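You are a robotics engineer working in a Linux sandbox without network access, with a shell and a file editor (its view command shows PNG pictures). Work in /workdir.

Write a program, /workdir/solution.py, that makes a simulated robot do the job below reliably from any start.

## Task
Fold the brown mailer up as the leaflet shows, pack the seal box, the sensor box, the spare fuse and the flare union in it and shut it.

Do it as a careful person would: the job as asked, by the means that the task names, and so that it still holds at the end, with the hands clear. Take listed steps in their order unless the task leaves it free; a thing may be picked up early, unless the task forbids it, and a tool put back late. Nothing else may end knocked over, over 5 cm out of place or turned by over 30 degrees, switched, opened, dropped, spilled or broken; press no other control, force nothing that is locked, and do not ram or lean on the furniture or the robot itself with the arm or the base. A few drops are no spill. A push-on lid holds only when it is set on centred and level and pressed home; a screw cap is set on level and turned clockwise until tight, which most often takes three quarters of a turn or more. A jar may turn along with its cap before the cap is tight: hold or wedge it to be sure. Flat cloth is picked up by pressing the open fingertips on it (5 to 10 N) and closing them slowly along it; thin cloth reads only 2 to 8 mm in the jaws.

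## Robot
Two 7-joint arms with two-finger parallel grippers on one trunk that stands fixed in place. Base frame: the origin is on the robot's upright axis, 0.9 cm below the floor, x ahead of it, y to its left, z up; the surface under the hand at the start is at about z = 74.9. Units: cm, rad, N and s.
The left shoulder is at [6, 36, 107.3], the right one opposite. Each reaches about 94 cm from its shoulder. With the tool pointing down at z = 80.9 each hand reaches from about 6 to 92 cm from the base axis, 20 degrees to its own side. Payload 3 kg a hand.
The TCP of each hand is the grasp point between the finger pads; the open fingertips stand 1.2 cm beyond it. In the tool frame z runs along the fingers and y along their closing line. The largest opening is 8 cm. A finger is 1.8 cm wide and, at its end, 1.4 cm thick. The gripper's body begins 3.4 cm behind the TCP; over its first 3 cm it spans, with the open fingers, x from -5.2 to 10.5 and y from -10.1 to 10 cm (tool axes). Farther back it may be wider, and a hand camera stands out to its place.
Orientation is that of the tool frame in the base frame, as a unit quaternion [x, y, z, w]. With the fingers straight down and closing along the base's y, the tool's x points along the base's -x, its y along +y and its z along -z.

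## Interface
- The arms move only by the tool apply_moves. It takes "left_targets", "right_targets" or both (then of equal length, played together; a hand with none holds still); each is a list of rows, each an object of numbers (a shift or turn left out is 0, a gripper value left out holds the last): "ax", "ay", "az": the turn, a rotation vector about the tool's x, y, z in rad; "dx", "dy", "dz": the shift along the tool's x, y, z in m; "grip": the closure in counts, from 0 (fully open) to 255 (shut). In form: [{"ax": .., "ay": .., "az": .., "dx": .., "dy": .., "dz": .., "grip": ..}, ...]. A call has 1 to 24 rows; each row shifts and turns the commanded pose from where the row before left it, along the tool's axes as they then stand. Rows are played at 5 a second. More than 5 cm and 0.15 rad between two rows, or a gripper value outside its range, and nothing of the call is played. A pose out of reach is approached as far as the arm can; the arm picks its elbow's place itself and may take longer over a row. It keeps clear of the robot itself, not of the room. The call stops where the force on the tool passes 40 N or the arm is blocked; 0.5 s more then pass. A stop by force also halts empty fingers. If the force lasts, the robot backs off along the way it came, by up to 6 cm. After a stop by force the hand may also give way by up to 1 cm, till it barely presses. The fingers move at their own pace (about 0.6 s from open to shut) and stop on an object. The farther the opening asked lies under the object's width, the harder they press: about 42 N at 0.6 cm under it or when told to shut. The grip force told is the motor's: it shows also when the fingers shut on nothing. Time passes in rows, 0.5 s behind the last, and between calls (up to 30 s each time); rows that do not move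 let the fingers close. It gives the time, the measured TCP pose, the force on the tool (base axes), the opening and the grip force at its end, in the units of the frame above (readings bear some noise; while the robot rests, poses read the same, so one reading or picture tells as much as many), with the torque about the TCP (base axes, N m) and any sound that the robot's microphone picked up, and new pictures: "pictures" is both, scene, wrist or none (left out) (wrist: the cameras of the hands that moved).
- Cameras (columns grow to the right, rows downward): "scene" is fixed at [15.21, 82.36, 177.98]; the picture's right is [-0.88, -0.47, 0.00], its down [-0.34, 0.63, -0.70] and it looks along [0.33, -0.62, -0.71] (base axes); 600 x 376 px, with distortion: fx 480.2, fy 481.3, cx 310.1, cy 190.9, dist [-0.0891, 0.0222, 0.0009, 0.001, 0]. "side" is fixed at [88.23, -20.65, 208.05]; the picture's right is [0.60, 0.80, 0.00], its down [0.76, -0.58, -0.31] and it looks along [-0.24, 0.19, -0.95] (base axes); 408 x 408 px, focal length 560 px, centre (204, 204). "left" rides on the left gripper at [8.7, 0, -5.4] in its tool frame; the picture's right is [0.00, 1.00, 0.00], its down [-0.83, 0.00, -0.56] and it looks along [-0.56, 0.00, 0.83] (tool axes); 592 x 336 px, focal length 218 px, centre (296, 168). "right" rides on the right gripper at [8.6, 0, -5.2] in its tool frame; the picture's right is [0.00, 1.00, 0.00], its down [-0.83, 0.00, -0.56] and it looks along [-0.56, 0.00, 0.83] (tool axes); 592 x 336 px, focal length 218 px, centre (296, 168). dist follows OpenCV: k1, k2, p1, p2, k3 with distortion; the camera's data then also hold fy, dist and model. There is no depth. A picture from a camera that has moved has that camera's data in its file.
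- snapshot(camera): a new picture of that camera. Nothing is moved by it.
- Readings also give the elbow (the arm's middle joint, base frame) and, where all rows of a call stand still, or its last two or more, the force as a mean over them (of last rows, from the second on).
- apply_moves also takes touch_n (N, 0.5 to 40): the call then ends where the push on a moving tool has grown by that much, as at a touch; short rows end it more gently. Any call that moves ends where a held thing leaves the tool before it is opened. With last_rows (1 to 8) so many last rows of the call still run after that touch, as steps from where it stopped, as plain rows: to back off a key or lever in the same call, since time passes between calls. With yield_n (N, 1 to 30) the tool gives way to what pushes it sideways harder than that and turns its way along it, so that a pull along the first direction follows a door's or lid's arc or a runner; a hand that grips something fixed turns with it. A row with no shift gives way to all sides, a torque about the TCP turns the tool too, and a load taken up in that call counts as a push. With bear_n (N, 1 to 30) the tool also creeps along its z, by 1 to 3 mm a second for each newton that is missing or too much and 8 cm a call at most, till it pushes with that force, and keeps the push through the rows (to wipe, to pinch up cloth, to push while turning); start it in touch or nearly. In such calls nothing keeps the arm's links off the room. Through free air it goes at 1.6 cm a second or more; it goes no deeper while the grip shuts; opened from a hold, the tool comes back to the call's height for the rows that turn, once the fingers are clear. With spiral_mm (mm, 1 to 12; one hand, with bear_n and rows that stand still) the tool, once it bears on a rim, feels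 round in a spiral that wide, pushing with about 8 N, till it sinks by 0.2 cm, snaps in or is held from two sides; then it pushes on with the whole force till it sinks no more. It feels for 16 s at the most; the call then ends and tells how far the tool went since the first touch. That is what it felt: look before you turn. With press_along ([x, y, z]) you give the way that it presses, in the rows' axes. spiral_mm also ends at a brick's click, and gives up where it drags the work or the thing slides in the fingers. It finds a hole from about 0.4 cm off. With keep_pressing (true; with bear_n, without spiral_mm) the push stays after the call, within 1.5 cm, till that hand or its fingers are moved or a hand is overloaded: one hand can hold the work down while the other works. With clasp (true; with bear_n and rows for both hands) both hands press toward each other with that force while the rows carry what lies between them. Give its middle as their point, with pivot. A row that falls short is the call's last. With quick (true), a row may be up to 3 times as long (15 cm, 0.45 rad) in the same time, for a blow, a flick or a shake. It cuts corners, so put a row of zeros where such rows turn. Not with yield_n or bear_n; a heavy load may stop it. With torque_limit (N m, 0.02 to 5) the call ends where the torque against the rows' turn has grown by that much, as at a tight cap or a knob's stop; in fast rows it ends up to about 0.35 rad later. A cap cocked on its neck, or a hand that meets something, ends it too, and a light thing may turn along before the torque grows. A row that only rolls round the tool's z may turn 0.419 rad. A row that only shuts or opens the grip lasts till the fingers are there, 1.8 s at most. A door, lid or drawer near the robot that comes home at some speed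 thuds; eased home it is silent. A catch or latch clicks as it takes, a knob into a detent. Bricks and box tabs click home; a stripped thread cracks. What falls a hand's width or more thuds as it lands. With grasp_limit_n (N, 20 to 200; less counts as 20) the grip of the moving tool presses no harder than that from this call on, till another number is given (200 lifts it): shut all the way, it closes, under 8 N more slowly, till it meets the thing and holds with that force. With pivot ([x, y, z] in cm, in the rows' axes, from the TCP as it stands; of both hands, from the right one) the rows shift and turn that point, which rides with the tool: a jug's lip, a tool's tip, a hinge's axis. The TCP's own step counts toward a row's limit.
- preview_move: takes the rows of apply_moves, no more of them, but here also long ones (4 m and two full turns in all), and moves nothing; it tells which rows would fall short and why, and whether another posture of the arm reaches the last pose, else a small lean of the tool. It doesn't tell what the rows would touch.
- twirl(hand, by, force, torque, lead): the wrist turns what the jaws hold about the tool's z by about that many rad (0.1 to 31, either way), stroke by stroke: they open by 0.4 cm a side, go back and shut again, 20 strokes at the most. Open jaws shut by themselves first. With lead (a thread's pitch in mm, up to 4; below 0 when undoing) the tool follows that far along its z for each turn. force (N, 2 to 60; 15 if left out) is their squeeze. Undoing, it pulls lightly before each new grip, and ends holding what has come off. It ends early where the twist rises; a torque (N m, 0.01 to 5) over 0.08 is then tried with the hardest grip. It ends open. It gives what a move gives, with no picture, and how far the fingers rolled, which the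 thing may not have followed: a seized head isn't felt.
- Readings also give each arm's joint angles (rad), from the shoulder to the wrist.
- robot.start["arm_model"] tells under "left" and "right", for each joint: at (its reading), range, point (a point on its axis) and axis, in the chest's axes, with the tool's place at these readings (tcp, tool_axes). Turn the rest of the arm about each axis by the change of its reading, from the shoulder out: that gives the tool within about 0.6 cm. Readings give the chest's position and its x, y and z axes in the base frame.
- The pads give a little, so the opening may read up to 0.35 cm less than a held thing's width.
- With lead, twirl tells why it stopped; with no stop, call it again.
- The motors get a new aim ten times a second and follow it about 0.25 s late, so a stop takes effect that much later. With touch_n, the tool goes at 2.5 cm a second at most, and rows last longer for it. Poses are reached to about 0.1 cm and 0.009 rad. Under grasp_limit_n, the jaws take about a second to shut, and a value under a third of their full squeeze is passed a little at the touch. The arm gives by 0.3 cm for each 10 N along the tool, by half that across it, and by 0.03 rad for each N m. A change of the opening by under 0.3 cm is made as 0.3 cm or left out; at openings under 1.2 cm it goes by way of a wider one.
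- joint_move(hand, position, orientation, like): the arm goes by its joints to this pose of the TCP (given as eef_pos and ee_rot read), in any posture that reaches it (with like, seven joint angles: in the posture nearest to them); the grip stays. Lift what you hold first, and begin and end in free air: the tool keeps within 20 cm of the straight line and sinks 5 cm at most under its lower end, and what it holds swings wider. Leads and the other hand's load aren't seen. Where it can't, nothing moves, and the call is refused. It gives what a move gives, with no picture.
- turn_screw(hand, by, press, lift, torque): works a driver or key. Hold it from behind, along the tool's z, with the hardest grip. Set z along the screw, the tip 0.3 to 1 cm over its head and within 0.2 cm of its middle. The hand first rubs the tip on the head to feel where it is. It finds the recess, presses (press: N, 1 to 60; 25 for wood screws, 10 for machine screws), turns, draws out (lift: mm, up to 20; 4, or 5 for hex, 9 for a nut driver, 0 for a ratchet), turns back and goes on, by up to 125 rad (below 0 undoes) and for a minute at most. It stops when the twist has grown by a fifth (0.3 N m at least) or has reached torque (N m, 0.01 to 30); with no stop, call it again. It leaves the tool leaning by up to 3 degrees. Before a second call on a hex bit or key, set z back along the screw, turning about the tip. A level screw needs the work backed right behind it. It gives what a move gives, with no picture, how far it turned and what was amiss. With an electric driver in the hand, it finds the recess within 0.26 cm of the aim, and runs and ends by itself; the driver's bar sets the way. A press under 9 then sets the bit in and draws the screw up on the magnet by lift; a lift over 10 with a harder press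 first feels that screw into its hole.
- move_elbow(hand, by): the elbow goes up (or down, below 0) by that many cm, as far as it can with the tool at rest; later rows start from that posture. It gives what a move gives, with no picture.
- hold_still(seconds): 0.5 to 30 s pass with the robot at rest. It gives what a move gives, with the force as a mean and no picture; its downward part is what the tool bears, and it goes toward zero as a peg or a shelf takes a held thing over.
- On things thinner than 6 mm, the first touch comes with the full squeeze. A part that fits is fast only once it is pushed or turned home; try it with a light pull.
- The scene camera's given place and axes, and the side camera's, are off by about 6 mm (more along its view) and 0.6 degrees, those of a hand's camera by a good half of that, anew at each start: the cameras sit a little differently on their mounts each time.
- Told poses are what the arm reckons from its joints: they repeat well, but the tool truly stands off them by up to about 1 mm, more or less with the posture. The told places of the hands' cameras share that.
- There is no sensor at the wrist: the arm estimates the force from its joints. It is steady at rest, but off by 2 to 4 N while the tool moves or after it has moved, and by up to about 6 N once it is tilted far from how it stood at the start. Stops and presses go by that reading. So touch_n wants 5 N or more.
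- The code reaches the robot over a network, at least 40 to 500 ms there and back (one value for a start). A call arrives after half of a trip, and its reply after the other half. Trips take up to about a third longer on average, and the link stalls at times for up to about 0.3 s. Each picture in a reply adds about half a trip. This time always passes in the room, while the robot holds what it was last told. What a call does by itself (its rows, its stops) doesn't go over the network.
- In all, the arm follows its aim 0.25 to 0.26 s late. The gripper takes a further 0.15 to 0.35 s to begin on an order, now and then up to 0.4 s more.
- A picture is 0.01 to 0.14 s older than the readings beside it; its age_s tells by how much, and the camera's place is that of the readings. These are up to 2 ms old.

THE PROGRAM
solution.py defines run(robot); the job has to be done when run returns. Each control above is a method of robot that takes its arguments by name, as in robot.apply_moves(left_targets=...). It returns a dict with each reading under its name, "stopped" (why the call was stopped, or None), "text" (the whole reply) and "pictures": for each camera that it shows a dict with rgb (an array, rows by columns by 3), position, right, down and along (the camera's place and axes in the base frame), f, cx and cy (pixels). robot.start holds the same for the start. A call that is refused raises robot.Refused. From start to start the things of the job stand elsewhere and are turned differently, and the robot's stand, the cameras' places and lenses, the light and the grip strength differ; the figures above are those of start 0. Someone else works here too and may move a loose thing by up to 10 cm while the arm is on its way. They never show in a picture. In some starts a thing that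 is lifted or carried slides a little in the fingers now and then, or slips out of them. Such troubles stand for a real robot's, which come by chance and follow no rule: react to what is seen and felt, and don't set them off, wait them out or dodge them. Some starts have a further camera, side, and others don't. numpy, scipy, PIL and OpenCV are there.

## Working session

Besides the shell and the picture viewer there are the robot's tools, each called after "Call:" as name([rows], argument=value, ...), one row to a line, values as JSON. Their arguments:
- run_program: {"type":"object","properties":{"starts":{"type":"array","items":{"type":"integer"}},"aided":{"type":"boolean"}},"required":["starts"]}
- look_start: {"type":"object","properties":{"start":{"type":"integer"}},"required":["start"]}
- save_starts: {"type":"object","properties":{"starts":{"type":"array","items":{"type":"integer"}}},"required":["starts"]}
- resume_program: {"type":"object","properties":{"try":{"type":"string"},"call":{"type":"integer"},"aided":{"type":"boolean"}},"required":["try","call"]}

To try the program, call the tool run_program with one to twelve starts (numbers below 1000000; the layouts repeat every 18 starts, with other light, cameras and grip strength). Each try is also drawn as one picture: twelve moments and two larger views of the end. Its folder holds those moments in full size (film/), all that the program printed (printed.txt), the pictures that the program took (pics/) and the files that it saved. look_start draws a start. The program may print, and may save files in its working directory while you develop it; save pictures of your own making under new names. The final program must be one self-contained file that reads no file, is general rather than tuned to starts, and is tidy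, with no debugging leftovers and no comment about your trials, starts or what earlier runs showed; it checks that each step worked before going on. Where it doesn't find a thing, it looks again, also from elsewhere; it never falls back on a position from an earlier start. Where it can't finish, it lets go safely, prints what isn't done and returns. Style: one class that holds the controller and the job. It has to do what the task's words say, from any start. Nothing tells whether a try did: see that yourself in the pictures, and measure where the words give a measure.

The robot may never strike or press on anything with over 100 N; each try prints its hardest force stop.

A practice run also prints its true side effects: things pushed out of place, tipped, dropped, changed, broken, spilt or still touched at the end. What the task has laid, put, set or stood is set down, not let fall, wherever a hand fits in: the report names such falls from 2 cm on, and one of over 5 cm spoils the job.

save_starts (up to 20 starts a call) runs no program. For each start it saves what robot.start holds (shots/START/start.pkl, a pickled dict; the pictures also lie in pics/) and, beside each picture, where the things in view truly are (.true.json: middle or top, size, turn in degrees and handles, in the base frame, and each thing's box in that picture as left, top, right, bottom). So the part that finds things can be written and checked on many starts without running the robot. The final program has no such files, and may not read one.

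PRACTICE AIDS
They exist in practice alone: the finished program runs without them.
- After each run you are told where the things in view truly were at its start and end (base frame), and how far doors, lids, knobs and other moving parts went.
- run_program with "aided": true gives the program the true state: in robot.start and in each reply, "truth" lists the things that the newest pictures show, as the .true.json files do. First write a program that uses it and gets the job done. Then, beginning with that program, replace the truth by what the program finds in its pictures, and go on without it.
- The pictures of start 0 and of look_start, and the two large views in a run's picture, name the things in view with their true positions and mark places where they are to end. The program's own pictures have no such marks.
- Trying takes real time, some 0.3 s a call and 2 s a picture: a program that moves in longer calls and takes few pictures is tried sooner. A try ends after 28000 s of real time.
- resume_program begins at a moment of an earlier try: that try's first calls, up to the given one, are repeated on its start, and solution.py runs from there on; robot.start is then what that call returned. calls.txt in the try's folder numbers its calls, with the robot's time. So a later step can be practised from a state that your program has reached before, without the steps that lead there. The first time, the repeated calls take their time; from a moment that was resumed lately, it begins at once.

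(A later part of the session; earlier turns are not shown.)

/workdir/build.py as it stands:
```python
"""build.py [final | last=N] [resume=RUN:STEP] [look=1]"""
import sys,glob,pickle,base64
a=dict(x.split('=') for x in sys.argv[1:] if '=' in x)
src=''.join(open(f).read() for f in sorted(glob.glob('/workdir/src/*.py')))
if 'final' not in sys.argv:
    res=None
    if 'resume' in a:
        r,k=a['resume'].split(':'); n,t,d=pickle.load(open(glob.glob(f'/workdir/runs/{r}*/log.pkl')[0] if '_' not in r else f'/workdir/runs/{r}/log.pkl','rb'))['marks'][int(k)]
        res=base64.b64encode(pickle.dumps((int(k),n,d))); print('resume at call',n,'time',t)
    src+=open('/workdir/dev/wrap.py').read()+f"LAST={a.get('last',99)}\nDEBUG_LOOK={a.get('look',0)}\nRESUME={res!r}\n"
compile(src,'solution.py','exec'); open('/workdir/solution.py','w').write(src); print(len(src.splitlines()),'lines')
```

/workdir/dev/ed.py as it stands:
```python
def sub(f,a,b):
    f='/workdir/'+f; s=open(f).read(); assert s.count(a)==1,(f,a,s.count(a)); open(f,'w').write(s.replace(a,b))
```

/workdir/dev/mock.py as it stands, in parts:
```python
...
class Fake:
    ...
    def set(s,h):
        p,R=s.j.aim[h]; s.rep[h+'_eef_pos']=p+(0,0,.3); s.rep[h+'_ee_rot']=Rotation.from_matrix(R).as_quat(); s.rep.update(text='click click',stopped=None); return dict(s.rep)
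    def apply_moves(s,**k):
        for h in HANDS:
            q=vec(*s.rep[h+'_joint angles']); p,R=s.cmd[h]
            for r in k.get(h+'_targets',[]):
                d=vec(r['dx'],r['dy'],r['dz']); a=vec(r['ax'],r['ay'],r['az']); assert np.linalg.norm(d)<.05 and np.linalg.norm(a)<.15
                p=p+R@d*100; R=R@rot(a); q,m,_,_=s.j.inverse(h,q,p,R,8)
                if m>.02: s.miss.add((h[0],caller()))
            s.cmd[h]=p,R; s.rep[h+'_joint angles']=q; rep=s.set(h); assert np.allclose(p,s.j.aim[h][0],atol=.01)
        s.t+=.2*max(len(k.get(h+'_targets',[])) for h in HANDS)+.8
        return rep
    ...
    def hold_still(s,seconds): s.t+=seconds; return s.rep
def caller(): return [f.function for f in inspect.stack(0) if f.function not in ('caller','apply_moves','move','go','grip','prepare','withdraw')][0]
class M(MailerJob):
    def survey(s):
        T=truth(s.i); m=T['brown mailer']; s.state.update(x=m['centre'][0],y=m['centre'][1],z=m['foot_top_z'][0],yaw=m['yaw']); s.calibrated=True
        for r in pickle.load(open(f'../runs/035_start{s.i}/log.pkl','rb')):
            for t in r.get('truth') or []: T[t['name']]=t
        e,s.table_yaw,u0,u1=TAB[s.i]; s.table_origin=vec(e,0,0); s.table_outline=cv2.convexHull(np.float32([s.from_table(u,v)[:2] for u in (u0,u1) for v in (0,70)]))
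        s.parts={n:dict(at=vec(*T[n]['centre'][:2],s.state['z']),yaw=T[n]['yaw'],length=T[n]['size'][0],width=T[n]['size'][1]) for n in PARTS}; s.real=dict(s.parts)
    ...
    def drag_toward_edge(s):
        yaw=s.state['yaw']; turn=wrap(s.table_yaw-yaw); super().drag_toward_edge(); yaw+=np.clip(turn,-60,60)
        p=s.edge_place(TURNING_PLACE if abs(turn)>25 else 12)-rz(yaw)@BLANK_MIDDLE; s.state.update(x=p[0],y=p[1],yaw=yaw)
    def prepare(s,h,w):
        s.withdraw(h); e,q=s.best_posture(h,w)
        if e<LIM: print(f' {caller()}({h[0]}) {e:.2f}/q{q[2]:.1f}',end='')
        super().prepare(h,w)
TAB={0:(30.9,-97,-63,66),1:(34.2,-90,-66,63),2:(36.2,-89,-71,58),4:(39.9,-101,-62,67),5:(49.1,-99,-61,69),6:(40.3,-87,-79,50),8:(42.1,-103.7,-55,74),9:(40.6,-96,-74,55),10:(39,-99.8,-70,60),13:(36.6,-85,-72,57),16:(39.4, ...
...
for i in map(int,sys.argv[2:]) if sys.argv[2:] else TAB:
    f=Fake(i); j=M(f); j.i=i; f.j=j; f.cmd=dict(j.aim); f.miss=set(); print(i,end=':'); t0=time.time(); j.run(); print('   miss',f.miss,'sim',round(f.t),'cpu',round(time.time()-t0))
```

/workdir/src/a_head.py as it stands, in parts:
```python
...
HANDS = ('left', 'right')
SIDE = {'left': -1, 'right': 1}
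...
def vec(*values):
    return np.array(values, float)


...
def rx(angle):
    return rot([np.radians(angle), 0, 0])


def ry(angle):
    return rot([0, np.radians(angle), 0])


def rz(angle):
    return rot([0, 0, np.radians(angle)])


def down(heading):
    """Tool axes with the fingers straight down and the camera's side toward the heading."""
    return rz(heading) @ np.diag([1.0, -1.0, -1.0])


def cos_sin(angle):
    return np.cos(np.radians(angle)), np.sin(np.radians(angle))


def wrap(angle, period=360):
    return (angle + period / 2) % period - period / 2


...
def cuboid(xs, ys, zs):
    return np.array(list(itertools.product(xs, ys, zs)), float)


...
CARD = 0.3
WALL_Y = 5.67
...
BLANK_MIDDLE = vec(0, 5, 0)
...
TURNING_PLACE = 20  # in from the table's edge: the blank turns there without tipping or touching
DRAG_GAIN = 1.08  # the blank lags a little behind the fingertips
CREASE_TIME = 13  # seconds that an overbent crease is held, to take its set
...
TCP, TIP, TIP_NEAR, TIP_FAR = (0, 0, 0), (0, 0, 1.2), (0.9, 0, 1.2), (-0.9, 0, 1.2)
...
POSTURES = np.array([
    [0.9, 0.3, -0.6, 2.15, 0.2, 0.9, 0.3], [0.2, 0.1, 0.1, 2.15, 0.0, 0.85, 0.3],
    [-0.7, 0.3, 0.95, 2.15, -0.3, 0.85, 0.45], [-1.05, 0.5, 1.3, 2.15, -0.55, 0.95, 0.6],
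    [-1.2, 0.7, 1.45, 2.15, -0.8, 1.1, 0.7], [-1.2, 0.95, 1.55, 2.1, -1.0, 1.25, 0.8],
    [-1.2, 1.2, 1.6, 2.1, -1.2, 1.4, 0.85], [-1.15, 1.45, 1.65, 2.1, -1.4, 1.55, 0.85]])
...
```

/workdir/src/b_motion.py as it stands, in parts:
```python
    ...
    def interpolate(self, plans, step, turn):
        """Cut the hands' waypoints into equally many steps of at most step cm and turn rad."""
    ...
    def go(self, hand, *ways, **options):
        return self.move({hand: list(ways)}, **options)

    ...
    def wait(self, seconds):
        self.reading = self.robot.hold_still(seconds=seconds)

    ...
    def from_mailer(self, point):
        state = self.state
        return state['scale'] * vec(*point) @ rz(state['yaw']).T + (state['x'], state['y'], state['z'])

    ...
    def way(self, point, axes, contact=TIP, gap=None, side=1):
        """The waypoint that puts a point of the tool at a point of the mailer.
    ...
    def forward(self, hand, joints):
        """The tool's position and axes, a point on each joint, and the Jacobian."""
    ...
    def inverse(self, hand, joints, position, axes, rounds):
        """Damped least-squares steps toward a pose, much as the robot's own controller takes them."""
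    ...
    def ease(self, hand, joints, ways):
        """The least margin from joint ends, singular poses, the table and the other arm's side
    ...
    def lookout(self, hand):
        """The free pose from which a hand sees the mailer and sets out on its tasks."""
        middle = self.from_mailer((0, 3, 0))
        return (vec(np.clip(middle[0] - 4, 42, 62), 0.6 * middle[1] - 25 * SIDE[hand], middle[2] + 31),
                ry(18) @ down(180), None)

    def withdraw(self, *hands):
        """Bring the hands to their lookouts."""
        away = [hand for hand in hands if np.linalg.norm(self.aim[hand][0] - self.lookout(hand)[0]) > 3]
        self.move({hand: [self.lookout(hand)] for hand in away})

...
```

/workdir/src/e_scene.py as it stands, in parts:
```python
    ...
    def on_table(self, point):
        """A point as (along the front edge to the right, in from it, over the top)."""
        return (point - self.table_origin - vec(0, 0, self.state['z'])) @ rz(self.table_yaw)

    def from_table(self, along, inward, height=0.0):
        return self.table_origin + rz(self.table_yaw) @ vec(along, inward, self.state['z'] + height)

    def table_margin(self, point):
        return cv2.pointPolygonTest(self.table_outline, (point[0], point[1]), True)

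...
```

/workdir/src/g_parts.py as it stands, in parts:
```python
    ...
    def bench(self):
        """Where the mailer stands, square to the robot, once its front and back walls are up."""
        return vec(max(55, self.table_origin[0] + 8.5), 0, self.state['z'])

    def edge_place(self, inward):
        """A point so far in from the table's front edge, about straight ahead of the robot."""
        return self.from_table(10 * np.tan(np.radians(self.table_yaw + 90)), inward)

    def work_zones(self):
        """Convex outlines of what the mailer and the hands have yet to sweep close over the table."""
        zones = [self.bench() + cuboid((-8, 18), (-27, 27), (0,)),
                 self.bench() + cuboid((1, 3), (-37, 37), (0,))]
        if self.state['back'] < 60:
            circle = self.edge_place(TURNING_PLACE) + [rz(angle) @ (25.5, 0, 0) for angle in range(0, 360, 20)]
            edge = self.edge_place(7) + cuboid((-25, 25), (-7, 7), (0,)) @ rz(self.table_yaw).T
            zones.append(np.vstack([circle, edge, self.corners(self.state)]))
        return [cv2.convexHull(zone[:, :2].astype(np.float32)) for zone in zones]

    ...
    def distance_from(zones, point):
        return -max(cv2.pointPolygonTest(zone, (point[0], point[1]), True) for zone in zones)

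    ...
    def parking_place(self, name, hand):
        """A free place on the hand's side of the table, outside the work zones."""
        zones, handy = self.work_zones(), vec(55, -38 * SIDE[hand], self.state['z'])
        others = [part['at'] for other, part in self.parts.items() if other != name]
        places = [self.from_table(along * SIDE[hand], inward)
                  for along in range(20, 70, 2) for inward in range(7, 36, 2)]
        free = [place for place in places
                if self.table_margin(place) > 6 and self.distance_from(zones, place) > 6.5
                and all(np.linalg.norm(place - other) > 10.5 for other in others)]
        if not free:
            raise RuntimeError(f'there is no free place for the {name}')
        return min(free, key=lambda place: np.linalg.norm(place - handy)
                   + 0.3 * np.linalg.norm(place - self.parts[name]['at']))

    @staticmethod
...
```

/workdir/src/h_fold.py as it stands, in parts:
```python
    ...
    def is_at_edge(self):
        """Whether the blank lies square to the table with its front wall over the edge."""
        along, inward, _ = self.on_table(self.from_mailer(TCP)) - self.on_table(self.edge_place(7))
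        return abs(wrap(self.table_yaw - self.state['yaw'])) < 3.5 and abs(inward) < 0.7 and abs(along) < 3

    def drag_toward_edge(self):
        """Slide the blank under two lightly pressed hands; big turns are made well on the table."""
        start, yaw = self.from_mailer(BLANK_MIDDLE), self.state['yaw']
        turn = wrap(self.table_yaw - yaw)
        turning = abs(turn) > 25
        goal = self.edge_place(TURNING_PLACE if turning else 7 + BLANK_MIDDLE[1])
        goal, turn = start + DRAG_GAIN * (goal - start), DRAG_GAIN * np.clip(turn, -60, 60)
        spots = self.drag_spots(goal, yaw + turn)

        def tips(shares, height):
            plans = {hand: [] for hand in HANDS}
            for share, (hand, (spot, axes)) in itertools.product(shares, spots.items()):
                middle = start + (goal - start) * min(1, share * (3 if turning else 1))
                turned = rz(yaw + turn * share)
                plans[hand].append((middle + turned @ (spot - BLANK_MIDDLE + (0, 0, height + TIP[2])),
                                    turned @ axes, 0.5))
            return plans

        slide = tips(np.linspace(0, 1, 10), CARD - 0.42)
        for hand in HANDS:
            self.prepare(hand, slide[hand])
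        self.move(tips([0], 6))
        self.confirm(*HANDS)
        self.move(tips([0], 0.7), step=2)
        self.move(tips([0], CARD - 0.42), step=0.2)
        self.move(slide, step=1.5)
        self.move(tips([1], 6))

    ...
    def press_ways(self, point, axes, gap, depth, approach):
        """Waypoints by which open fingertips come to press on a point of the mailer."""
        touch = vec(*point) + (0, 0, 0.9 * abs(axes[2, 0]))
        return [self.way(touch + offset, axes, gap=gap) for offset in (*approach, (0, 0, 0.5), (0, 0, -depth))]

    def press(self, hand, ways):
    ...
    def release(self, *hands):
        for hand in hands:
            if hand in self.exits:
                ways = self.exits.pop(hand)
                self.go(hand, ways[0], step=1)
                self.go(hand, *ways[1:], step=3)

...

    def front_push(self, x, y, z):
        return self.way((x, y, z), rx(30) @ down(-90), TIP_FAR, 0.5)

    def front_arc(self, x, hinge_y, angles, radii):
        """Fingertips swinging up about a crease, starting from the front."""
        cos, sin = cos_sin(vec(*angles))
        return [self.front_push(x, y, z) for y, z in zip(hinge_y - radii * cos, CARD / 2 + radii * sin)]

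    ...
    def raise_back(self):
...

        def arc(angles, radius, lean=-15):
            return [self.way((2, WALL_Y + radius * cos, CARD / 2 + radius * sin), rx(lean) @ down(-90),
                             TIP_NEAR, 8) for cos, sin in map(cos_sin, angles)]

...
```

```bash
cd /workdir/dev && cat > m2.py <<'E'
import sys
src=open('mock.py').read().replace("        super().prepare(h,w)","""        if caller()==WHAT:
            ws=s.interpolate({h:w},5,.2)[h]; lo,hi=s.arms[h]['limits']; print()
            for seed in POSTURES:
                q=s.inverse(h,seed,*s.aim[h],40)[0]; rows=[]
                for p,R,_ in ws:
                    q,m,P,J=s.inverse(h,q,p,R,8); d=np.minimum(q-lo,hi-q); rows.append((d.min()/.3,np.linalg.svd(J,compute_uv=False)[-1]/.25,(-SIDE[h]*P[3,1]-8)/16,-m,d.argmin(),*q))
                rows=np.array(rows); k=rows[:,:3].min(1).argmin(); print('  ',rows[:,:4].min(0),k,len(rows),rows[k,4:])
        super().prepare(h,w)""")
WHAT=sys.argv.pop(1); exec(src); print(j.arms['right']['limits'])
E
python m2.py reach_under -9 4 9 6
```

```text
4: [seal 52,22 l 259 p8] [sens 73,31 l 154 p8] [flar 54,-32 r 133 p8]
   [ 0.    0.94  0.72 -0.65] 6 30 [ 6.    0.85  0.06  0.12  2.67 -1.24  0.51  2.08]
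   [ 0.    0.48  0.06 -0.09] 6 30 [ 6.   -0.85 -0.21  1.83  2.71 -1.01  0.34  2.08]
   [ 0.91  0.45 -0.01 -0.  ] 10 30 [ 2.   -1.03 -0.97  2.42  2.45  1.51  0.06  0.29]
   [ 0.    0.5   0.26 -0.67] 6 30 [ 6.   -1.69 -0.07  2.65  2.68 -1.21  0.48  2.08]
   [ 0.    0.72  0.05 -0.29] 6 30 [ 6.   -1.38 -0.08  2.35  2.68 -1.18  0.45  2.08]
   [ 0.    0.72  0.06 -0.03] 6 30 [ 6.   -0.78 -0.26  1.78  2.72 -0.93  0.3   2.08]
   [ 0.    1.34  1.77 -0.46] 5 30 [ 6.   -0.83  0.7   1.66  2.7  -1.49  1.02  2.08]
   [ 0.    1.77  2.23 -0.29] 5 30 [ 6.   -0.79  1.1   1.64  2.7  -1.66  1.39  2.08]

   [ 0.    0.79  0.29 -0.55] 7 31 [ 6.    1.    0.13  0.01  2.57 -1.16  0.54  2.08]
   [ 0.    0.72  1.06 -0.53] 7 31 [ 6.    0.07  0.23  0.94  2.55 -1.31  0.7   2.08]
   [ 1.14  0.72 -0.06 -0.  ] 30 31 [ 2.   -1.15 -0.96  2.25  2.35  1.24  0.17  0.33]
   [ 0.    0.86  0.07 -0.19] 7 31 [ 6.   -1.53 -0.16  2.55  2.58 -1.07  0.46  2.08]
   [ 0.    0.97  0.07 -0.07] 7 31 [ 6.   -1.22 -0.21  2.24  2.6  -0.97  0.4   2.08]
   [ 0.    0.34  1.14 -0.52] 7 31 [ 6.   -0.03  0.28  1.05  2.55 -1.34  0.74  2.08]
   [ 0.    1.47  1.51 -0.46] 6 31 [ 6.   -0.63  0.64  1.54  2.6  -1.46  1.    2.08]
   [ 0.    1.93  1.99 -0.29] 6 31 [ 6.   -0.64  1.08  1.58  2.6  -1.66  1.39  2.08]
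 [flar 53,-43 r 180 p8] [seal 56,44 l 180 p8] [sens 65,38 l 180 p8] [spar 40,-35 r 253 p8]The mailer is folded, packed and shut.
   miss set() sim 795 cpu 9
9: [flar 49,-13 r 124 p8] [spar 47,-29 r 242 p8]
   [ 0.    0.79  0.79 -0.68] 6 30 [ 6.    0.81  0.08  0.08  2.69 -1.43  0.44  2.08]
   [ 0.    0.35 -0.06 -0.17] 10 30 [ 6.   -1.22 -0.94  2.2   2.6  -0.68 -0.32  2.05]
   [ 0.    0.26  0.04 -0.06] 9 30 [ 2.   -1.57 -0.76  2.86  2.54  1.11 -0.39  0.4 ]
   [ 0.    0.73  0.47 -0.79] 6 30 [ 6.   -1.7  -0.09  2.59  2.69 -1.4   0.39  2.08]
   [ 0.    0.39  0.27 -0.86] 6 30 [ 6.   -1.36 -0.13  2.25  2.7  -1.36  0.35  2.08]
   [ 0.    0.73  1.49 -0.46] 6 30 [ 6.   -0.33  0.23  1.21  2.68 -1.54  0.63  2.08]
   [ 0.    1.59  2.13 -0.28] 6 30 [ 6.   -0.6   0.8   1.47  2.69 -1.76  1.16  2.08]
   [ 0.    1.77  2.46 -0.16] 6 30 [ 6.   -0.65  1.21  1.49  2.72 -1.92  1.52  2.08]

   [ 0.    0.88  0.59 -0.62] 6 30 [ 6.    0.97  0.14 -0.02  2.6  -1.32  0.46  2.08]
   [ 0.    0.66  1.23 -0.5 ] 6 30 [ 6.    0.02  0.25  0.93  2.59 -1.45  0.64  2.08]
   [ 0.67  0.31 -0.06 -0.  ] 10 30 [ 2.   -1.35 -0.86  2.66  2.39  1.31 -0.17  0.27]
   [ 0.    0.58 -0.02 -0.36] 10 30 [ 6.   -1.27 -0.88  2.26  2.5  -0.73 -0.19  2.08]
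   [ 0.    0.86 -0.02 -0.08] 10 30 [ 6.   -1.27 -0.88  2.26  2.51 -0.7  -0.19  2.05]
   [ 0.    0.59  1.41 -0.46] 6 30 [ 6.   -0.17  0.34  1.12  2.58 -1.51  0.73  2.08]
   [ 0.    1.65  1.87 -0.3 ] 5 30 [ 6.   -0.72  0.77  1.55  2.64 -1.58  1.04  2.08]
   [ 0.    1.92  2.19 -0.18] 6 30 [ 6.   -0.51  1.18  1.47  2.61 -1.88  1.5   2.08]
 [flar 50,-39 r 180 p8] [seal 66,47 l 251 p8] [sens 84,34 l 133 p8] [spar 59,-44 r 180 p8]The mailer is folded, packed and shut.
   miss {('r', 'reach_under')} sim 802 cpu 9
6: [flar 77,-14 r 153 p8] [spar 55,-6 r 241 p8]
   [ 0.    0.59  1.07 -0.64] 5 29 [ 6.    0.6   0.03  0.17  2.74 -1.68  0.34  2.08]
   [ 0.21  0.42 -0.1  -0.  ] 9 29 [ 5.   -1.26 -0.97  2.23  2.69 -0.45 -0.51  1.69]
   [ 0.    0.33  0.11 -0.03] 8 29 [ 2.   -1.7  -0.72  2.86  2.7   0.62 -0.55  0.62]
   [ 0.    0.68  0.78 -0.75] 5 29 [ 6.   -1.84 -0.03  2.61  2.74 -1.68  0.32  2.08]
   [ 0.    0.61  0.67 -0.86] 5 29 [ 6.   -1.49 -0.05  2.26  2.74 -1.67  0.3   2.08]
   [ 0.    0.78  1.87 -0.23] 5 29 [ 6.   -0.75  0.37  1.5   2.76 -1.77  0.67  2.08]
   [ 0.    1.59  2.51 -0.07] 5 29 [ 6.   -0.81  0.88  1.52  2.79 -1.9   1.13  2.08]
   [ 0.    1.75  2.63 -0.02] 6 29 [ 6.   -0.78  1.19  1.38  2.78 -2.11  1.36  2.08]

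   [ 0.    0.69  0.87 -0.62] 6 30 [ 6.    0.77  0.08  0.08  2.67 -1.55  0.37  2.08]
   [ 0.    0.32 -0.12 -0.01] 10 30 [ 6.   -1.18 -1.04  2.13  2.57 -0.79 -0.45  2.06]
   [ 0.    0.29  0.08 -0.11] 9 30 [ 2.   -1.65 -0.72  2.86  2.59  0.84 -0.47  0.46]
   [ 0.    0.7   0.58 -0.75] 6 30 [ 6.   -1.71 -0.1   2.57  2.67 -1.53  0.32  2.08]
   [ 0.    0.54  0.5  -0.8 ] 6 30 [ 6.   -1.36 -0.14  2.22  2.67 -1.5   0.27  2.08]
   [ 0.    0.83  1.61 -0.27] 6 30 [ 6.   -0.44  0.3   1.3   2.67 -1.66  0.63  2.08]
   [ 0.    1.65  2.24 -0.11] 6 30 [ 6.   -0.64  0.86  1.48  2.7  -1.85  1.14  2.08]
   [ 0.    1.89  2.43 -0.03] 6 30 [ 6.   -0.68  1.17  1.49  2.72 -1.96  1.41  2.08]
 [flar 49,-38 r 180 p8] [seal 58,52 l 110 p8] [sens 47,37 l 268 p8] [spar 63,-41 r 180 p8]The mailer is folded, packed and shut.
   miss set() sim 783 cpu 9
[[-2.86 -1.73 -2.86  0.1  -2.86 -0.58 -3.65]
 [ 2.86  1.73  2.86  3.04  2.86  3.12  2.08]]
```

```bash
cd /workdir/dev && cat > m3.py <<'E'
import sys
src=open('mock.py').read().split("LIM=float")[0]; exec(src)
f=Fake(0); j=M(f); j.i=0; f.j=j; f.cmd=dict(j.aim); f.miss=set(); j.survey()
def ev(h,ways):
    j.aim[h]=j.lookout(h)[:2]; ws=j.interpolate({h:ways},5,.2)[h]
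    return max(j.ease(h,j.inverse(h,s,*j.aim[h],40)[0],ws) for s in (POSTURES[5:] if h=='right' else POSTURES))
for edge in (31,40,49):
  for yaw in (-95,-85,-75):
    print(edge,yaw,end=': ')
    for y in (0,-8,-16):
        j.state.update(x=edge+7,y=y,yaw=yaw)
        up=np.arange(-4,70,4); a=np.r_[-15:163:9]
        un=lambda x:[j.front_push(x,y,z) for y,z in ((-13.5,10),(-12.6,3),(-12.6,-2),(-10.5,-2))]
        r=[ev('right',un(7)+j.front_arc(7,WALL_Y,up,16.2-up/100)),ev('right',un(3.2)+j.front_arc(3.2,-WALL_Y,a,4.7)),
           ev('left',j.press_ways((-6.5,14.7,CARD),ry(-15)@down(180),8,.6,[(-4,2,17),(0,0,5)])),
           ev('left',[j.way((-14,3,24),down(170))]+j.press_ways((-2,3.3,CARD),down(90),8,.95,[(0,0,16),(0,0,8)]))]
        print(y,np.round(r,2),end='  ')
    print()
E
python m3.py
```

```text
31 -95: 0 [-2.99 -4.22  1.5   1.5 ]  -8 [-4.03 -2.26  1.5   1.5 ]  -16 [-4.76 -1.01  1.5   1.37]  
31 -85: 0 [ -8.32 -12.06   1.5    1.5 ]  -8 [-9.57 -2.34  1.5   1.5 ]  -16 [-19.91  -2.96   1.5    1.39]  
31 -75: 0 [-0.44 -1.25  1.39  1.4 ]  -8 [-6.25 -7.25  1.37  1.5 ]  -16 [-18.06 -17.52   1.42   1.39]  
40 -95: 0 [ -8.5  -10.21   1.3    1.4 ]  -8 [-1.91 -4.31  1.23  1.2 ]  -16 [-3.   -1.66  1.08  1.08]  
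40 -85: 0 [-0.8  -1.15  1.49  1.45]  -8 [0.03 0.1  1.45 1.31]  -16 [-4.57 -1.38  1.31  1.17]  
40 -75: 0 [0.5  0.53 1.5  1.49]  -8 [0.18 0.21 1.5  1.42]  -16 [-1.5  -3.14  1.5   1.28]  
49 -95: 0 [-1.21 -1.68  1.3   1.13]  -8 [0.22 0.03 1.19 1.19]  -16 [0.42 0.59 0.77 1.07]  
49 -85: 0 [0.66 0.47 1.34 1.12]  -8 [0.75 0.91 1.25 1.18]  -16 [0.6  0.6  1.15 1.1 ]  
49 -75: 0 [1.09 0.89 1.36 1.17]  -8 [0.97 0.94 1.22 1.16]  -16 [0.71 0.71 1.28 1.13]  
```

```bash
cd /workdir/dev && cat > m3.py <<'E'
import sys
src=open('mock.py').read().split("LIM=float")[0]; exec(src)
f=Fake(0); j=M(f); j.i=0; f.j=j; f.cmd=dict(j.aim); f.miss=set(); j.survey()
def ev(h,ways):
    j.aim[h]=j.lookout(h)[:2]; ws=j.interpolate({h:ways},5,.2)[h]
    e=[j.ease(h,j.inverse(h,s,*j.aim[h],40)[0],ws) for s in POSTURES]
    return f'{max(max(e),-1):5.2f}/{np.argmax(e)}'
for name,ax,pre in (('30',rx(30)@down(-90),0),('20',rx(20)@down(-90),0),('30 roll+15',ry(15)@rx(30)@down(-90),0),('30 roll-15',ry(-15)@rx(30)@down(-90),0),('30 tw',rx(30)@down(0),0),('30 flip',rx(30)@down(90),1),('30 tw45',rx(30)@down(-45),0),('yaw20',rz(20)@rx(30)@down(-90),0),('yaw35',rz(35)@rx(30)@down(-90),0),('yaw-20',rz(-20)@rx(30)@down(-90),0)):
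    print(f'{name:11s}',end=': ')
    for i,(edge,yaw,_,_) in TAB.items():
        j.table_origin=vec(edge,0,0); j.table_yaw=yaw; p=j.edge_place(7)
        j.state.update(x=p[0],y=p[1],yaw=yaw); j.front_push=lambda x,y,z:j.way((x,y,z),ax,TIP,.5)
        a=np.r_[-15:163:9]
        un=lambda x:[j.way((14,-10,20),down(0))]*pre+[j.front_push(x,y,z) for y,z in ((-13.5,6),(-12.6,3),(-12.6,-2),(-10.5,-2))]
        print(ev('right',un(3.2)+j.front_arc(3.2,-WALL_Y,a,4.7)),end=' ')
    print()
E
python m3.py
```

```text
30         :  0.20/1  0.09/1  0.03/1  0.00/4 -0.80/0 -1.00/7  0.05/4  0.00/4 -0.05/2 -0.00/1  0.34/7  0.43/7 
20         :  0.28/5  0.05/2  0.21/4  0.25/3  0.30/0  0.25/4  0.19/3  0.25/3  0.26/3  0.16/4  0.84/7  0.92/7 
30 roll+15 :  0.21/2  0.02/2 -0.04/2 -0.11/2 -0.03/0 -0.85/7 -0.08/4 -0.08/1 -0.06/1 -0.04/2  0.54/7  0.57/7 
30 roll-15 :  0.24/5  0.18/5  0.15/5  0.19/3  0.27/0  0.12/4  0.11/3  0.20/3  0.22/3 -0.05/2  0.34/7  0.47/7 
30 tw      :  1.05/7  0.95/6  1.01/6  1.50/6  1.50/5  1.21/5  1.50/6  1.47/6  1.50/6  0.93/5  0.98/5  1.20/5 
30 flip    :  0.70/6  0.91/6  1.00/5  1.30/5  1.50/5  1.20/4  1.48/5  1.35/5  1.23/6  0.92/4  1.00/3  1.22/3 
30 tw45    :  0.86/7  0.86/6  0.94/7  1.26/7  1.50/5  1.16/6  1.31/7  1.38/6  1.24/7  0.88/6  0.98/5  1.20/5 
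yaw20      :  0.13/2  0.16/7  0.45/7 -0.06/4  0.82/7  0.92/7  0.06/2  0.31/7 -0.10/4  0.65/7  0.83/6  1.06/6 
yaw35      :  0.31/7  0.60/6  0.70/6  0.90/7  1.37/6  0.99/5  0.90/7  1.01/7  0.91/7  0.69/5  0.87/5  1.11/5 
yaw-20     :  0.14/2  0.01/2 -0.05/2 -0.12/2 -1.00/0 -0.08/2  0.06/4 -0.12/2 -0.11/2 -0.06/2 -0.02/2  0.02/2 
```

```bash
cd /workdir/dev && python - <<'E'
from ed import sub
sub('src/a_head.py',"DRAG_GAIN =","EDGE_SKEW = -30  # the blank's turn against the table's edge, which suits the left wrist\nDRAG_GAIN =")
sub('src/g_parts.py',"""        return vec(max(55, self.table_origin[0] + 8.5), 0, self.state['z'])
""","""        ends = self.table_outline[..., 1]
        return vec(max(55, self.table_origin[0] + 8.5), (ends.min() + ends.max()) / 12, self.state['z'])
""")
sub('src/g_parts.py',"""        \"\"\"A point so far in from the table's front edge, about straight ahead of the robot.\"\"\"
        return self.from_table(10 * np.tan(np.radians(self.table_yaw + 90)), inward)
""","""        \"\"\"A point so far in from the table's front edge, about straight ahead of the robot.\"\"\"
        return self.from_table(10 * np.tan(np.radians(self.table_yaw + 90)), inward)

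    def edge_pose(self):
        \"\"\"The place and yaw at which the blank's front wall overhangs the table.\"\"\"
        return self.edge_place(4.7), self.table_yaw + EDGE_SKEW
""")
sub('src/g_parts.py',"""            edge = self.edge_place(7) + cuboid((-25, 25), (-7, 7), (0,)) @ rz(self.table_yaw).T
""","""            edge = self.edge_place(7) + cuboid((-23, 23), (-7, 7), (0,)) @ rz(self.table_yaw).T
""")
sub('src/g_parts.py',"""        places = [self.from_table(along * SIDE[hand], inward)
                  for along in range(20, 70, 2) for inward in range(7, 36, 2)]
        free = [place for place in places
                if self.table_margin(place) > 6 and self.distance_from(zones, place) > 6.5
                and all(np.linalg.norm(place - other) > 10.5 for other in others)]
        if not free:
            raise RuntimeError(f'there is no free place for the {name}')
        return min(free, key=lambda place: np.linalg.norm(place - handy)
                   + 0.3 * np.linalg.norm(place - self.parts[name]['at']))
""","""
        def crowding(place):
            return max(0, 6 - self.table_margin(place), 6.5 - self.distance_from(zones, place),
                       *(10.5 - np.linalg.norm(place - other) for other in others))

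        best = min((self.from_table(along * SIDE[hand], inward)
                    for along in range(20, 70) for inward in range(6, 36, 2)),
                   key=lambda place: 20 * crowding(place) + np.linalg.norm(place - handy)
                   + 0.3 * np.linalg.norm(place - self.parts[name]['at']))
        if crowding(best) > 1.5:
            raise RuntimeError(f'there is no free place for the {name}')
        return best
""")
f='src/h_fold.py'
sub(f,"""        \"\"\"Whether the blank lies square to the table with its front wall over the edge.\"\"\"
        along, inward, _ = self.on_table(self.from_mailer(TCP)) - self.on_table(self.edge_place(7))
        return abs(wrap(self.table_yaw - self.state['yaw'])) < 3.5 and abs(inward) < 0.7 and abs(along) < 3
""","""        place, yaw = self.edge_pose()
        along, inward, _ = self.on_table(self.from_mailer(TCP)) - self.on_table(place)
        return abs(wrap(yaw - self.state['yaw'])) < 4 and abs(inward) < 0.8 and abs(along) < 3
""")
sub(f,"""        turn = wrap(self.table_yaw - yaw)
        turning = abs(turn) > 25
        goal = self.edge_place(TURNING_PLACE if turning else 7 + BLANK_MIDDLE[1])
""","""        place, goal_yaw = self.edge_pose()
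        turn = wrap(goal_yaw - yaw)
        turning = abs(turn) > 25
        goal = self.edge_place(TURNING_PLACE) if turning else place + rz(goal_yaw) @ BLANK_MIDDLE
""")
s=open('/workdir/'+f).read()
a=s.index("    def front_push"); b=s.index("        def arc(angles, radius, lean=-15)")
s=s[:a]+'''    def front_push(self, y, z):
        return self.way((-3.2, y, z), rx(30) @ down(-90), TIP_FAR, 0.5)

    def front_arc(self, hinge_y, angles, radii):
        """Fingertips swinging up about a crease, starting from the front."""
        cos, sin = cos_sin(vec(*angles))
        return [self.front_push(y, z) for y, z in zip(hinge_y - radii * cos, CARD / 2 + radii * sin)]

    def reach_under(self, onward):
        """Bring the left fingertips under the front wall where it overhangs the table."""
        ways = [self.front_push(y, z) for y, z in ((-13.5, 8), (-12.6, 3), (-12.6, -2), (-10.5, -2))]
        self.prepare('left', ways + onward)
        self.go('left', *ways[:3], step=3)
        self.go('left', ways[3], step=1)

    def crease_back(self):
        """Hold the lid down and swing the rest up, which leaves the lid clear of the table."""
        up, back = np.arange(-4, 70, 4), np.arange(64, 23, -4)
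        swing = self.front_arc(WALL_Y, up, 16.2 - up / 100)
        self.press('right', self.press_ways((6.5, 14.7, CARD), ry(15) @ down(0), 8, 0.6,
                                            [(4, 2, 17), (0, 0, 5)]))
        self.reach_under(swing)
        self.go('left', *swing, step=1.5)
        self.wait(5)
        self.go('left', *self.front_arc(WALL_Y, back, 16.2 - back / 100),
                *self.front_arc(WALL_Y, (22, 50), vec(20, 21)), step=2)
        self.state.update(back=25, base=25)
        self.release('right')

    def raise_front(self):
        """Fold the front wall far over and hold it there, so that it springs back to upright."""
        angles = np.r_[-15:148:9]
        swing = self.front_arc(-WALL_Y, angles, np.interp(angles, (0, 60), (4.9, 4.6)))
        self.state['base'] = 0
        self.press('right', [self.way((14, 3, 24), down(10))]
                   + self.press_ways((2, 3.3, CARD), down(90), 8, 0.95, [(0, 0, 16), (0, 0, 8)]))
        self.reach_under(swing)
        self.go('left', *swing, step=1)
        self.go('left', *self.front_arc(-WALL_Y, (152, 157, 162), 4.6), step=0.12)
        self.wait(CREASE_TIME)
        self.go('left', *self.front_arc(-WALL_Y, range(135, 59, -15), 4.5),
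                *self.front_arc(-WALL_Y, (70, 80), vec(12, 19)))
        self.state.update({'front': 92, 'left front ear': -35, 'right front ear': -35})
        self.withdraw('left')
        self.release('right')

    def raise_back(self):
        """Sweep the lid over by its edge, then press the back wall far over too."""
'''+s[b:]
open('/workdir/'+f,'w').write(s)
sub('dev/mock.py',"""        yaw=s.state['yaw']; turn=wrap(s.table_yaw-yaw); super().drag_toward_edge(); yaw+=np.clip(turn,-60,60)
        p=s.edge_place(TURNING_PLACE if abs(turn)>25 else 12)-rz(yaw)@BLANK_MIDDLE;""","""        yaw=s.state['yaw']; turn=wrap(s.edge_pose()[1]-yaw); super().drag_toward_edge(); yaw+=np.clip(turn,-60,60)
        p=s.edge_place(TURNING_PLACE)-rz(yaw)@BLANK_MIDDLE if abs(turn)>25 else s.edge_pose()[0];""")
sub('dev/mock.py',"""        for h in HANDS:
            q=vec(*s.rep[h+'_joint angles']); p,R=s.cmd[h]
""","""        tr={}
        for h in HANDS:
            q=vec(*s.rep[h+'_joint angles']); p,R=s.cmd[h]; tr[h]=[links(s.j,h,q)]
""")
sub('dev/mock.py',"""                if m>.02: s.miss.add((h[0],caller()))
""","""                if m>.02: s.miss.add((h[0],caller()))
                tr[h].append(links(s.j,h,q))
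""")
sub('dev/mock.py',"""        s.t+=.2*max""","""        d=min(np.linalg.norm(tr['left'][min(i,len(tr['left'])-1)][:,None]-tr['right'][min(i,len(tr['right'])-1)],axis=2).min() for i in range(max(map(len,tr.values()))))
        if d<19: s.close[caller()]=min(round(float(d),1),s.close.get(caller(),99))
        s.t+=.2*max""")
sub('dev/mock.py',"def caller()","""def links(j,h,q):
    t,R,P,_=j.forward(h,q); return np.vstack([np.linspace(P[3],P[5],16),np.linspace(P[5],t-20.7*R[:,2],4),np.linspace(t-20.7*R[:,2],t-10*R[:,2],5)])
def caller()""")
sub('dev/mock.py',"f.miss=set();","f.miss=set(); f.close={};")
sub('dev/mock.py',"print('   miss',f.miss,","print('   miss',f.miss,f.close,")
sub('dev/mock.py',"'prepare','withdraw')","'prepare','withdraw','press')")
E
grep -n "def gaps" -A12 arm.py; python mock.py 0.5 2>&1 | sed 's/ \[[a-z]* [-0-9,]* . [0-9]* p8\]//g; s/The mailer is folded.*//' | cut -c1-700
```

```text
22:def gaps(ql,qr):
23-    a,b=chain('left',ql),chain('right',qr)
24-    return sorted((round(float(np.linalg.norm(a[i][:,None]-b[j],axis=-1).min()),1),i,j) for i in a for j in b)
25-def swivel(h,q,deg):
26-    p,R=fk(h,q)[:2]; n=int(abs(deg)/3)+1
27-    for i in range(n):
28-        t,Q,P,A=fk(h,q); J=np.vstack([np.cross(A,t-P).T/30,A.T]); N=np.linalg.svd(J)[2][-1]
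29-        ax=(P[4]-P[0])/np.linalg.norm(P[4]-P[0]); tang=np.cross(ax,P[3]-P[0])
30-        rate=(np.cross(A[:3],P[3]-P[:3]).T@N[:3])@tang/(tang@tang)*(1 if h=='right' else -1)
31-        q=ik(h,p,R,q+N*np.clip(np.radians(deg/n)/rate,-.3,.3))[0]
32-    return q
0: reach_under(l) 0.03/q2.0 reach_under(l) 0.06/q2.0 fold_back_ear(r) 0.45/q1.6 fold_back_ear(l) 0.45/q1.6
   miss set() {'raise_front': 12.1, 'fold_back_ear': 18.6, 'roll_side': 17.2, 'lock_side': 17.2, 'open_lid': 18.1, 'shut_lid': 17.7} sim 769 cpu 9
1: pick(r) 0.48/q-0.7 reach_under(l) 0.23/q2.0 reach_under(l) 0.25/q2.0 fold_back_ear(r) 0.47/q1.6 fold_back_ear(l) 0.40/q1.6
   miss set() {'raise_front': 12.1, 'fold_back_ear': 18.6, 'roll_side': 17.2, 'lock_side': 17.2, 'open_lid': 18.1, 'shut_lid': 17.7, 'release': 18.8} sim 750 cpu 8
2: reach_under(l) 0.33/q2.0 reach_under(l) 0.35/q2.0 fold_back_ear(r) 0.44/q1.6 fold_back_ear(l) 0.45/q1.6
   miss set() {'raise_front': 12.1, 'fold_back_ear': 18.6, 'roll_side': 17.2, 'lock_side': 17.2, 'open_lid': 18.1, 'shut_lid': 17.7, 'release': 18.9} sim 793 cpu 9
4: fold_back_ear(r) 0.45/q1.6 fold_back_ear(l) 0.45/q1.6
   miss set() {'raise_front': 12.1, 'fold_back_ear': 18.6, 'roll_side': 17.2, 'lock_side': 17.2, 'open_lid': 18.1, 'shut_lid': 17.7} sim 731 cpu 8
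5: fold_back_ear(r) 0.37/q1.5 fold_back_ear(l) 0.38/q1.5
   miss set() {'raise_front': 12.1, 'fold_back_ear': 18.6, 'roll_side': 17.2, 'lock_side': 17.2, 'open_lid': 18.1, 'shut_lid': 17.7} sim 748 cpu 8
6: fold_back_ear(r) 0.43/q1.6 fold_back_ear(l) 0.43/q1.6
   miss set() {'raise_front': 12.1, 'fold_back_ear': 18.6, 'roll_side': 17.2, 'lock_side': 17.2, 'open_lid': 18.1, 'shut_lid': 17.7, 'release': 18.8} sim 737 cpu 8
8: [sens 83,2 r 414 p-35] pick(r) 0.41/q-0.7 fold_back_ear(r) 0.44/q1.6 fold_back_ear(l) 0.44/q1.6
   miss set() {'raise_front': 12.1, 'fold_back_ear': 18.6, 'roll_side': 17.2, 'lock_side': 17.2, 'open_lid': 18.1, 'shut_lid': 17.7} sim 755 cpu 9
9: fold_back_ear(r) 0.43/q1.6 fold_back_ear(l) 0.41/q1.6
   miss set() {'raise_front': 12.1, 'fold_back_ear': 18.6, 'roll_side': 17.2, 'lock_side': 17.2, 'open_lid': 18.1, 'shut_lid': 17.7, 'release': 18.8} sim 794 cpu 9
10: fold_back_ear(r) 0.41/q1.6 fold_back_ear(l) 0.41/q1.6
   miss {('l', 'inspect')} {'raise_front': 12.1, 'fold_back_ear': 18.6, 'roll_side': 17.2, 'lock_side': 17.2, 'open_lid': 18.1, 'shut_lid': 17.7, 'release': 18.9} sim 749 cpu 8
13: reach_under(l) 0.35/q2.0 reach_under(l) 0.35/q2.0 fold_back_ear(r) 0.37/q1.6 fold_back_ear(l) 0.41/q1.6
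   miss set() {'raise_front': 12.1, 'fold_back_ear': 18.6, 'roll_side': 17.2, 'lock_side': 17.2, 'open_lid': 18.1, 'shut_lid': 17.7, 'release': 18.7} sim 813 cpu 9
16: fold_back_ear(r) 0.39/q1.6 fold_back_ear(l) 0.41/q1.6
   miss set() {'raise_front': 12.1, 'fold_back_ear': 18.6, 'roll_side': 17.2, 'lock_side': 17.2, 'open_lid': 18.1, 'shut_lid': 17.7, 'release': 18.5} sim 749 cpu 8
17: [flar 81,2 l 183 p22] fold_back_ear(r) 0.42/q1.6 fold_back_ear(l) 0.43/q1.6
   miss set() {'pick': 18.7, 'raise_front': 12.1, 'fold_back_ear': 18.6, 'roll_side': 17.2, 'lock_side': 17.2, 'open_lid': 18.1, 'shut_lid': 17.7, 'release': 18.7} sim 778 cpu 9
```

```bash
cd /workdir/dev && grep -n "def chain" -A5 arm.py; python m2.py reach_under -9 0 | head -20; grep -n "def walls" -A32 sk.py
```

```text
19:def chain(h,q):
20-    t,R,P,A=fk(h,q); L=lambda a,b,n:np.linspace(a,b,n)
21-    return {'upper':L(P[0],P[3],10),'fore':L(P[3],P[4],20),'wrist':L(P[4],t-20.7*R[:,2],5),'flange':L(t-20.7*R[:,2],t-12*R[:,2],5),'hand':L(t+R@V(0,-7,-7),t+R@V(0,7,-7),8)}
22-def gaps(ql,qr):
23-    a,b=chain('left',ql),chain('right',qr)
24-    return sorted((round(float(np.linalg.norm(a[i][:,None]-b[j],axis=-1).min()),1),i,j) for i in a for j in b)
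0: [seal 60,18 l 208 p8] [sens 57,30 l 182 p8] [flar 61,-23 r 119 p8]
   [ 0.    0.21 -0.05 -0.57] 9 30 [ 5.   -1.4  -0.87  2.5   3.01 -0.15 -0.58  0.85]
   [ 0.    0.26  0.38 -0.6 ] 3 30 [ 3.    0.46 -0.52  0.21  3.04  0.29  0.44  0.04]
   [ 0.02  0.51  0.26 -0.  ] 4 30 [ 3.   -0.03 -0.63  1.12  3.03  1.34  0.45 -0.62]
   [ 0.    0.25  0.82 -1.14] 4 30 [ 3.   -1.94  0.47  2.3   3.04 -1.16  0.29  1.02]
   [ 0.    0.5   2.01 -0.01] 6 30 [ 6.   -1.08  0.45  1.62  2.96 -2.34  0.48  2.08]
   [ 0.03  1.    2.53 -0.  ] 5 30 [ 3.   -1.38  0.83  1.67  3.03 -1.92  0.68  1.46]
   [ 0.    1.35  2.95 -0.07] 5 30 [ 3.   -1.38  1.17  1.55  3.04 -1.98  0.99  1.32]
   [ 0.    1.37  3.1  -0.14] 5 30 [ 3.   -1.42  1.44  1.45  3.04 -2.06  1.24  1.21]

   [ 0.    0.36 -0.05 -0.57] 9 30 [ 5.   -1.4  -0.87  2.5   3.01 -0.15 -0.58  0.85]
   [ 0.    0.45  0.38 -0.6 ] 3 30 [ 3.    0.46 -0.52  0.21  3.04  0.29  0.44  0.04]
   [ 0.02  0.51  0.15 -0.  ] 4 30 [ 3.   -0.03 -0.63  1.12  3.03  1.34  0.45 -0.62]
   [ 0.    0.26  0.82 -1.14] 4 30 [ 3.   -1.94  0.47  2.3   3.04 -1.16  0.29  1.02]
   [ 0.    0.5   2.15 -0.01] 6 30 [ 6.   -1.08  0.45  1.62  2.96 -2.34  0.48  2.08]
   [ 0.03  1.    2.43 -0.  ] 5 30 [ 3.   -1.38  0.83  1.67  3.03 -1.92  0.68  1.46]
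   [ 0.    1.35  2.81 -0.07] 5 30 [ 3.   -1.38  1.17  1.55  3.04 -1.98  0.99  1.32]
   [ 0.    1.37  3.05 -0.14] 5 30 [ 3.   -1.42  1.44  1.45  3.04 -2.06  1.24  1.21]
 [flar 50,-41 r 180 p8] [seal 54,42 l 180 p8] [sens 49,33 l 180 p8] [spar 64,-35 r 116 p8]The mailer is folded, packed and shut.
   miss set() {'raise_front': 12.1, 'fold_back_ear': 18.6, 'roll_side': 17.2, 'lock_side': 17.2, 'open_lid': 18.1, 'shut_lid': 17.7} sim 769 cpu 9
41:def walls(b):
42-    RP=rx(30)@ori(-90); X=7
43-    def arc(hy,a,r): c,s=cs(a); return T(b,(X,hy-r*c,.15+r*s),RP,FAR,0.5)
44-    def under(): 
45-        b.go(right=[T(b,(X,-12.4,3),RP,FAR,.5),T(b,(X,-12.4,-2),RP,FAR)],step=2.5)
46-        b.go(right=T(b,(X,-10.5,-2),RP,FAR),step=1)
47-    RH=ry(-15)@ori(180)
48-    b.go(left=T(b,(-6.5,14.7,5),RH,gap=8),right=T(b,(X,-12.4,5),RP,FAR,.5))
49-    press(b,'left',-6.5,14.7,RH,8,low=.23); under()
50-    b.go(right=[arc(5.67,a,16.2-a/100) for a in range(-4,70,4)],step=1.5); b.r.hold_still(seconds=5)
51-    b.go(right=[arc(5.67,a,16.2-a/100) for a in range(64,23,-4)]+[arc(5.67,22,20),arc(5.67,50,21)],step=2)
52-    b.go(left=up(b,'left',3),step=1); b.go(left=T(b,(-12,12,20),ori(120)))
53-    RD=rx(0)@ori(-90)
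54-    b.go(right=[T(b,(6,-9,15),RD),T(b,(6,-6,12),RD)])
55-    b.go(right=[T(b,(6,5.67-14.5*cs(a)[0],.5+14.5*cs(a)[1]),RD) for a in range(45,-1,-5)],step=1.5)
56-    X=3.2; b.go(right=T(b,(X,-12.4,5),RP,FAR,.5)); fr(b,'free',('side','left'))
57-    RH=ori(90)
58-    b.go(left=T(b,(-2,3.3,16),RH,gap=8)); press(b,'left',-2,3.3,RH,8,depth=.95); under(); F(b,'under')
59-    for aa in (range(-15,50,9),range(57,100,9),range(102,150,9)):
60-        b.go(right=[arc(-5.67,a,np.interp(a,[0,60],[4.9,4.6])) for a in aa],step=1); F(b,'fw')
61-    for a in (152,157,162):
62-        b.go(right=arc(-5.67,a,4.6),step=.15); F(b,a); b.ang('fw',('left',))
63-    b.r.hold_still(seconds=12); F(b,'fw')
64-    b.go(right=[arc(-5.67,a,4.5) for a in range(135,59,-15)]+[arc(-5.67,70,12)]); b.go(left=up(b,'left',3),step=1); fr(b,'fw rel',('side','left'))
65-    b.go(left=[up(b,'left',12),T(b,(-3,-5.67,14),ori(180))],right=[up(b,'right',8),T(b,(25,-5,22),ori(-90))]); home(b,'right')
66-def pinch(b,h,x,R,z=4.7):
67-    b.go(**{h:[T(b,(x,-5.67,11),R,(0,0,0),4),T(b,(x,-5.67,z),R,(0,0,0),4)]},step=2.5)
68-    b.go(**{h:(None,None,0)}); F(b,'pinch')
69-def carry(b,h,c1,yaw1):
70-    p,R=b.cmd[h]; pl=b.Rm.T@(p-b.c); Rl=b.Rm.T@R
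71-    b.c=V(*c1,TZ); b.Rm=rz(yaw1)
72-    b.go(**{h:[(p+V(0,0,.3),R),(b.W(*pl)+V(0,0,.3),b.Rm@Rl),(b.W(*pl),None)]},step=2,turn=.08); fr(b,'carried')
73-def back(b):
```

```bash
cd /workdir/dev && python - <<'E'
from ed import sub
sub('src/g_parts.py',"""        \"\"\"A point so far in from the table's front edge, about straight ahead of the robot.\"\"\"
        return self.from_table(10 * np.tan(np.radians(self.table_yaw + 90)), inward)
""","""        \"\"\"A point so far in from the table's front edge, ahead and not too near the left shoulder.\"\"\"
        along = 10 * np.tan(np.radians(self.table_yaw + 90)) + max(0, 39 - self.table_origin[0])
        return self.from_table(along, inward)
""")
E
python mock.py 0.4 0 1 13 10 2>&1 | sed 's/The mailer is folded.*//' | cut -c1-400; cd ..; python build.py look=1
```

```text
0: [seal 60,18 l 208 p8] [sens 57,30 l 182 p8] [flar 61,-23 r 119 p8] [spar 64,-35 r 116 p8] [flar 50,-42 r 180 p8] [seal 54,42 l 180 p8] [sens 49,33 l 180 p8] [spar 59,-47 r 180 p8]
   miss set() {'raise_front': 12.1, 'fold_back_ear': 18.6, 'roll_side': 17.2, 'lock_side': 17.2, 'open_lid': 18.1, 'shut_lid': 17.7} sim 790 cpu 9
1: [sens 46,24 l 123 p8] [flar 63,-26 r 202 p8] [spar 40,-20 r 122 p8] pick(r) 0.40/q-0.7 [flar 54,-43 r 180 p8] [seal 50,42 l 110 p8] [sens 60,44 l 180 p8] [spar 46,-36 r 180 p8]
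   miss set() {'raise_front': 12.1, 'fold_back_ear': 18.6, 'roll_side': 17.2, 'lock_side': 17.2, 'open_lid': 18.1, 'shut_lid': 17.7, 'release': 18.8} sim 750 cpu 8
13: [seal 58,36 l 253 p8] [flar 63,-12 r 158 p8] [spar 44,-10 r 155 p8] [flar 54,-42 r 180 p8] [seal 51,43 l 180 p8] [sens 39,39 l 120 p8] [spar 48,-33 r 180 p8]
   miss set() {'raise_front': 12.1, 'fold_back_ear': 18.6, 'roll_side': 17.2, 'lock_side': 17.2, 'open_lid': 18.1, 'shut_lid': 17.7, 'release': 18.7} sim 814 cpu 10
10: [flar 57,-35 r 232 p8] [spar 47,-17 r 142 p8] [flar 50,-41 r 180 p8] [seal 79,24 l 228 p8] [sens 70,34 l 230 p8] [spar 62,-43 r 180 p8]
   miss {('l', 'inspect')} {'raise_front': 12.1, 'fold_back_ear': 18.6, 'roll_side': 17.2, 'lock_side': 17.2, 'open_lid': 18.1, 'shut_lid': 17.7, 'release': 18.9} sim 749 cpu 9
1453 lines
```

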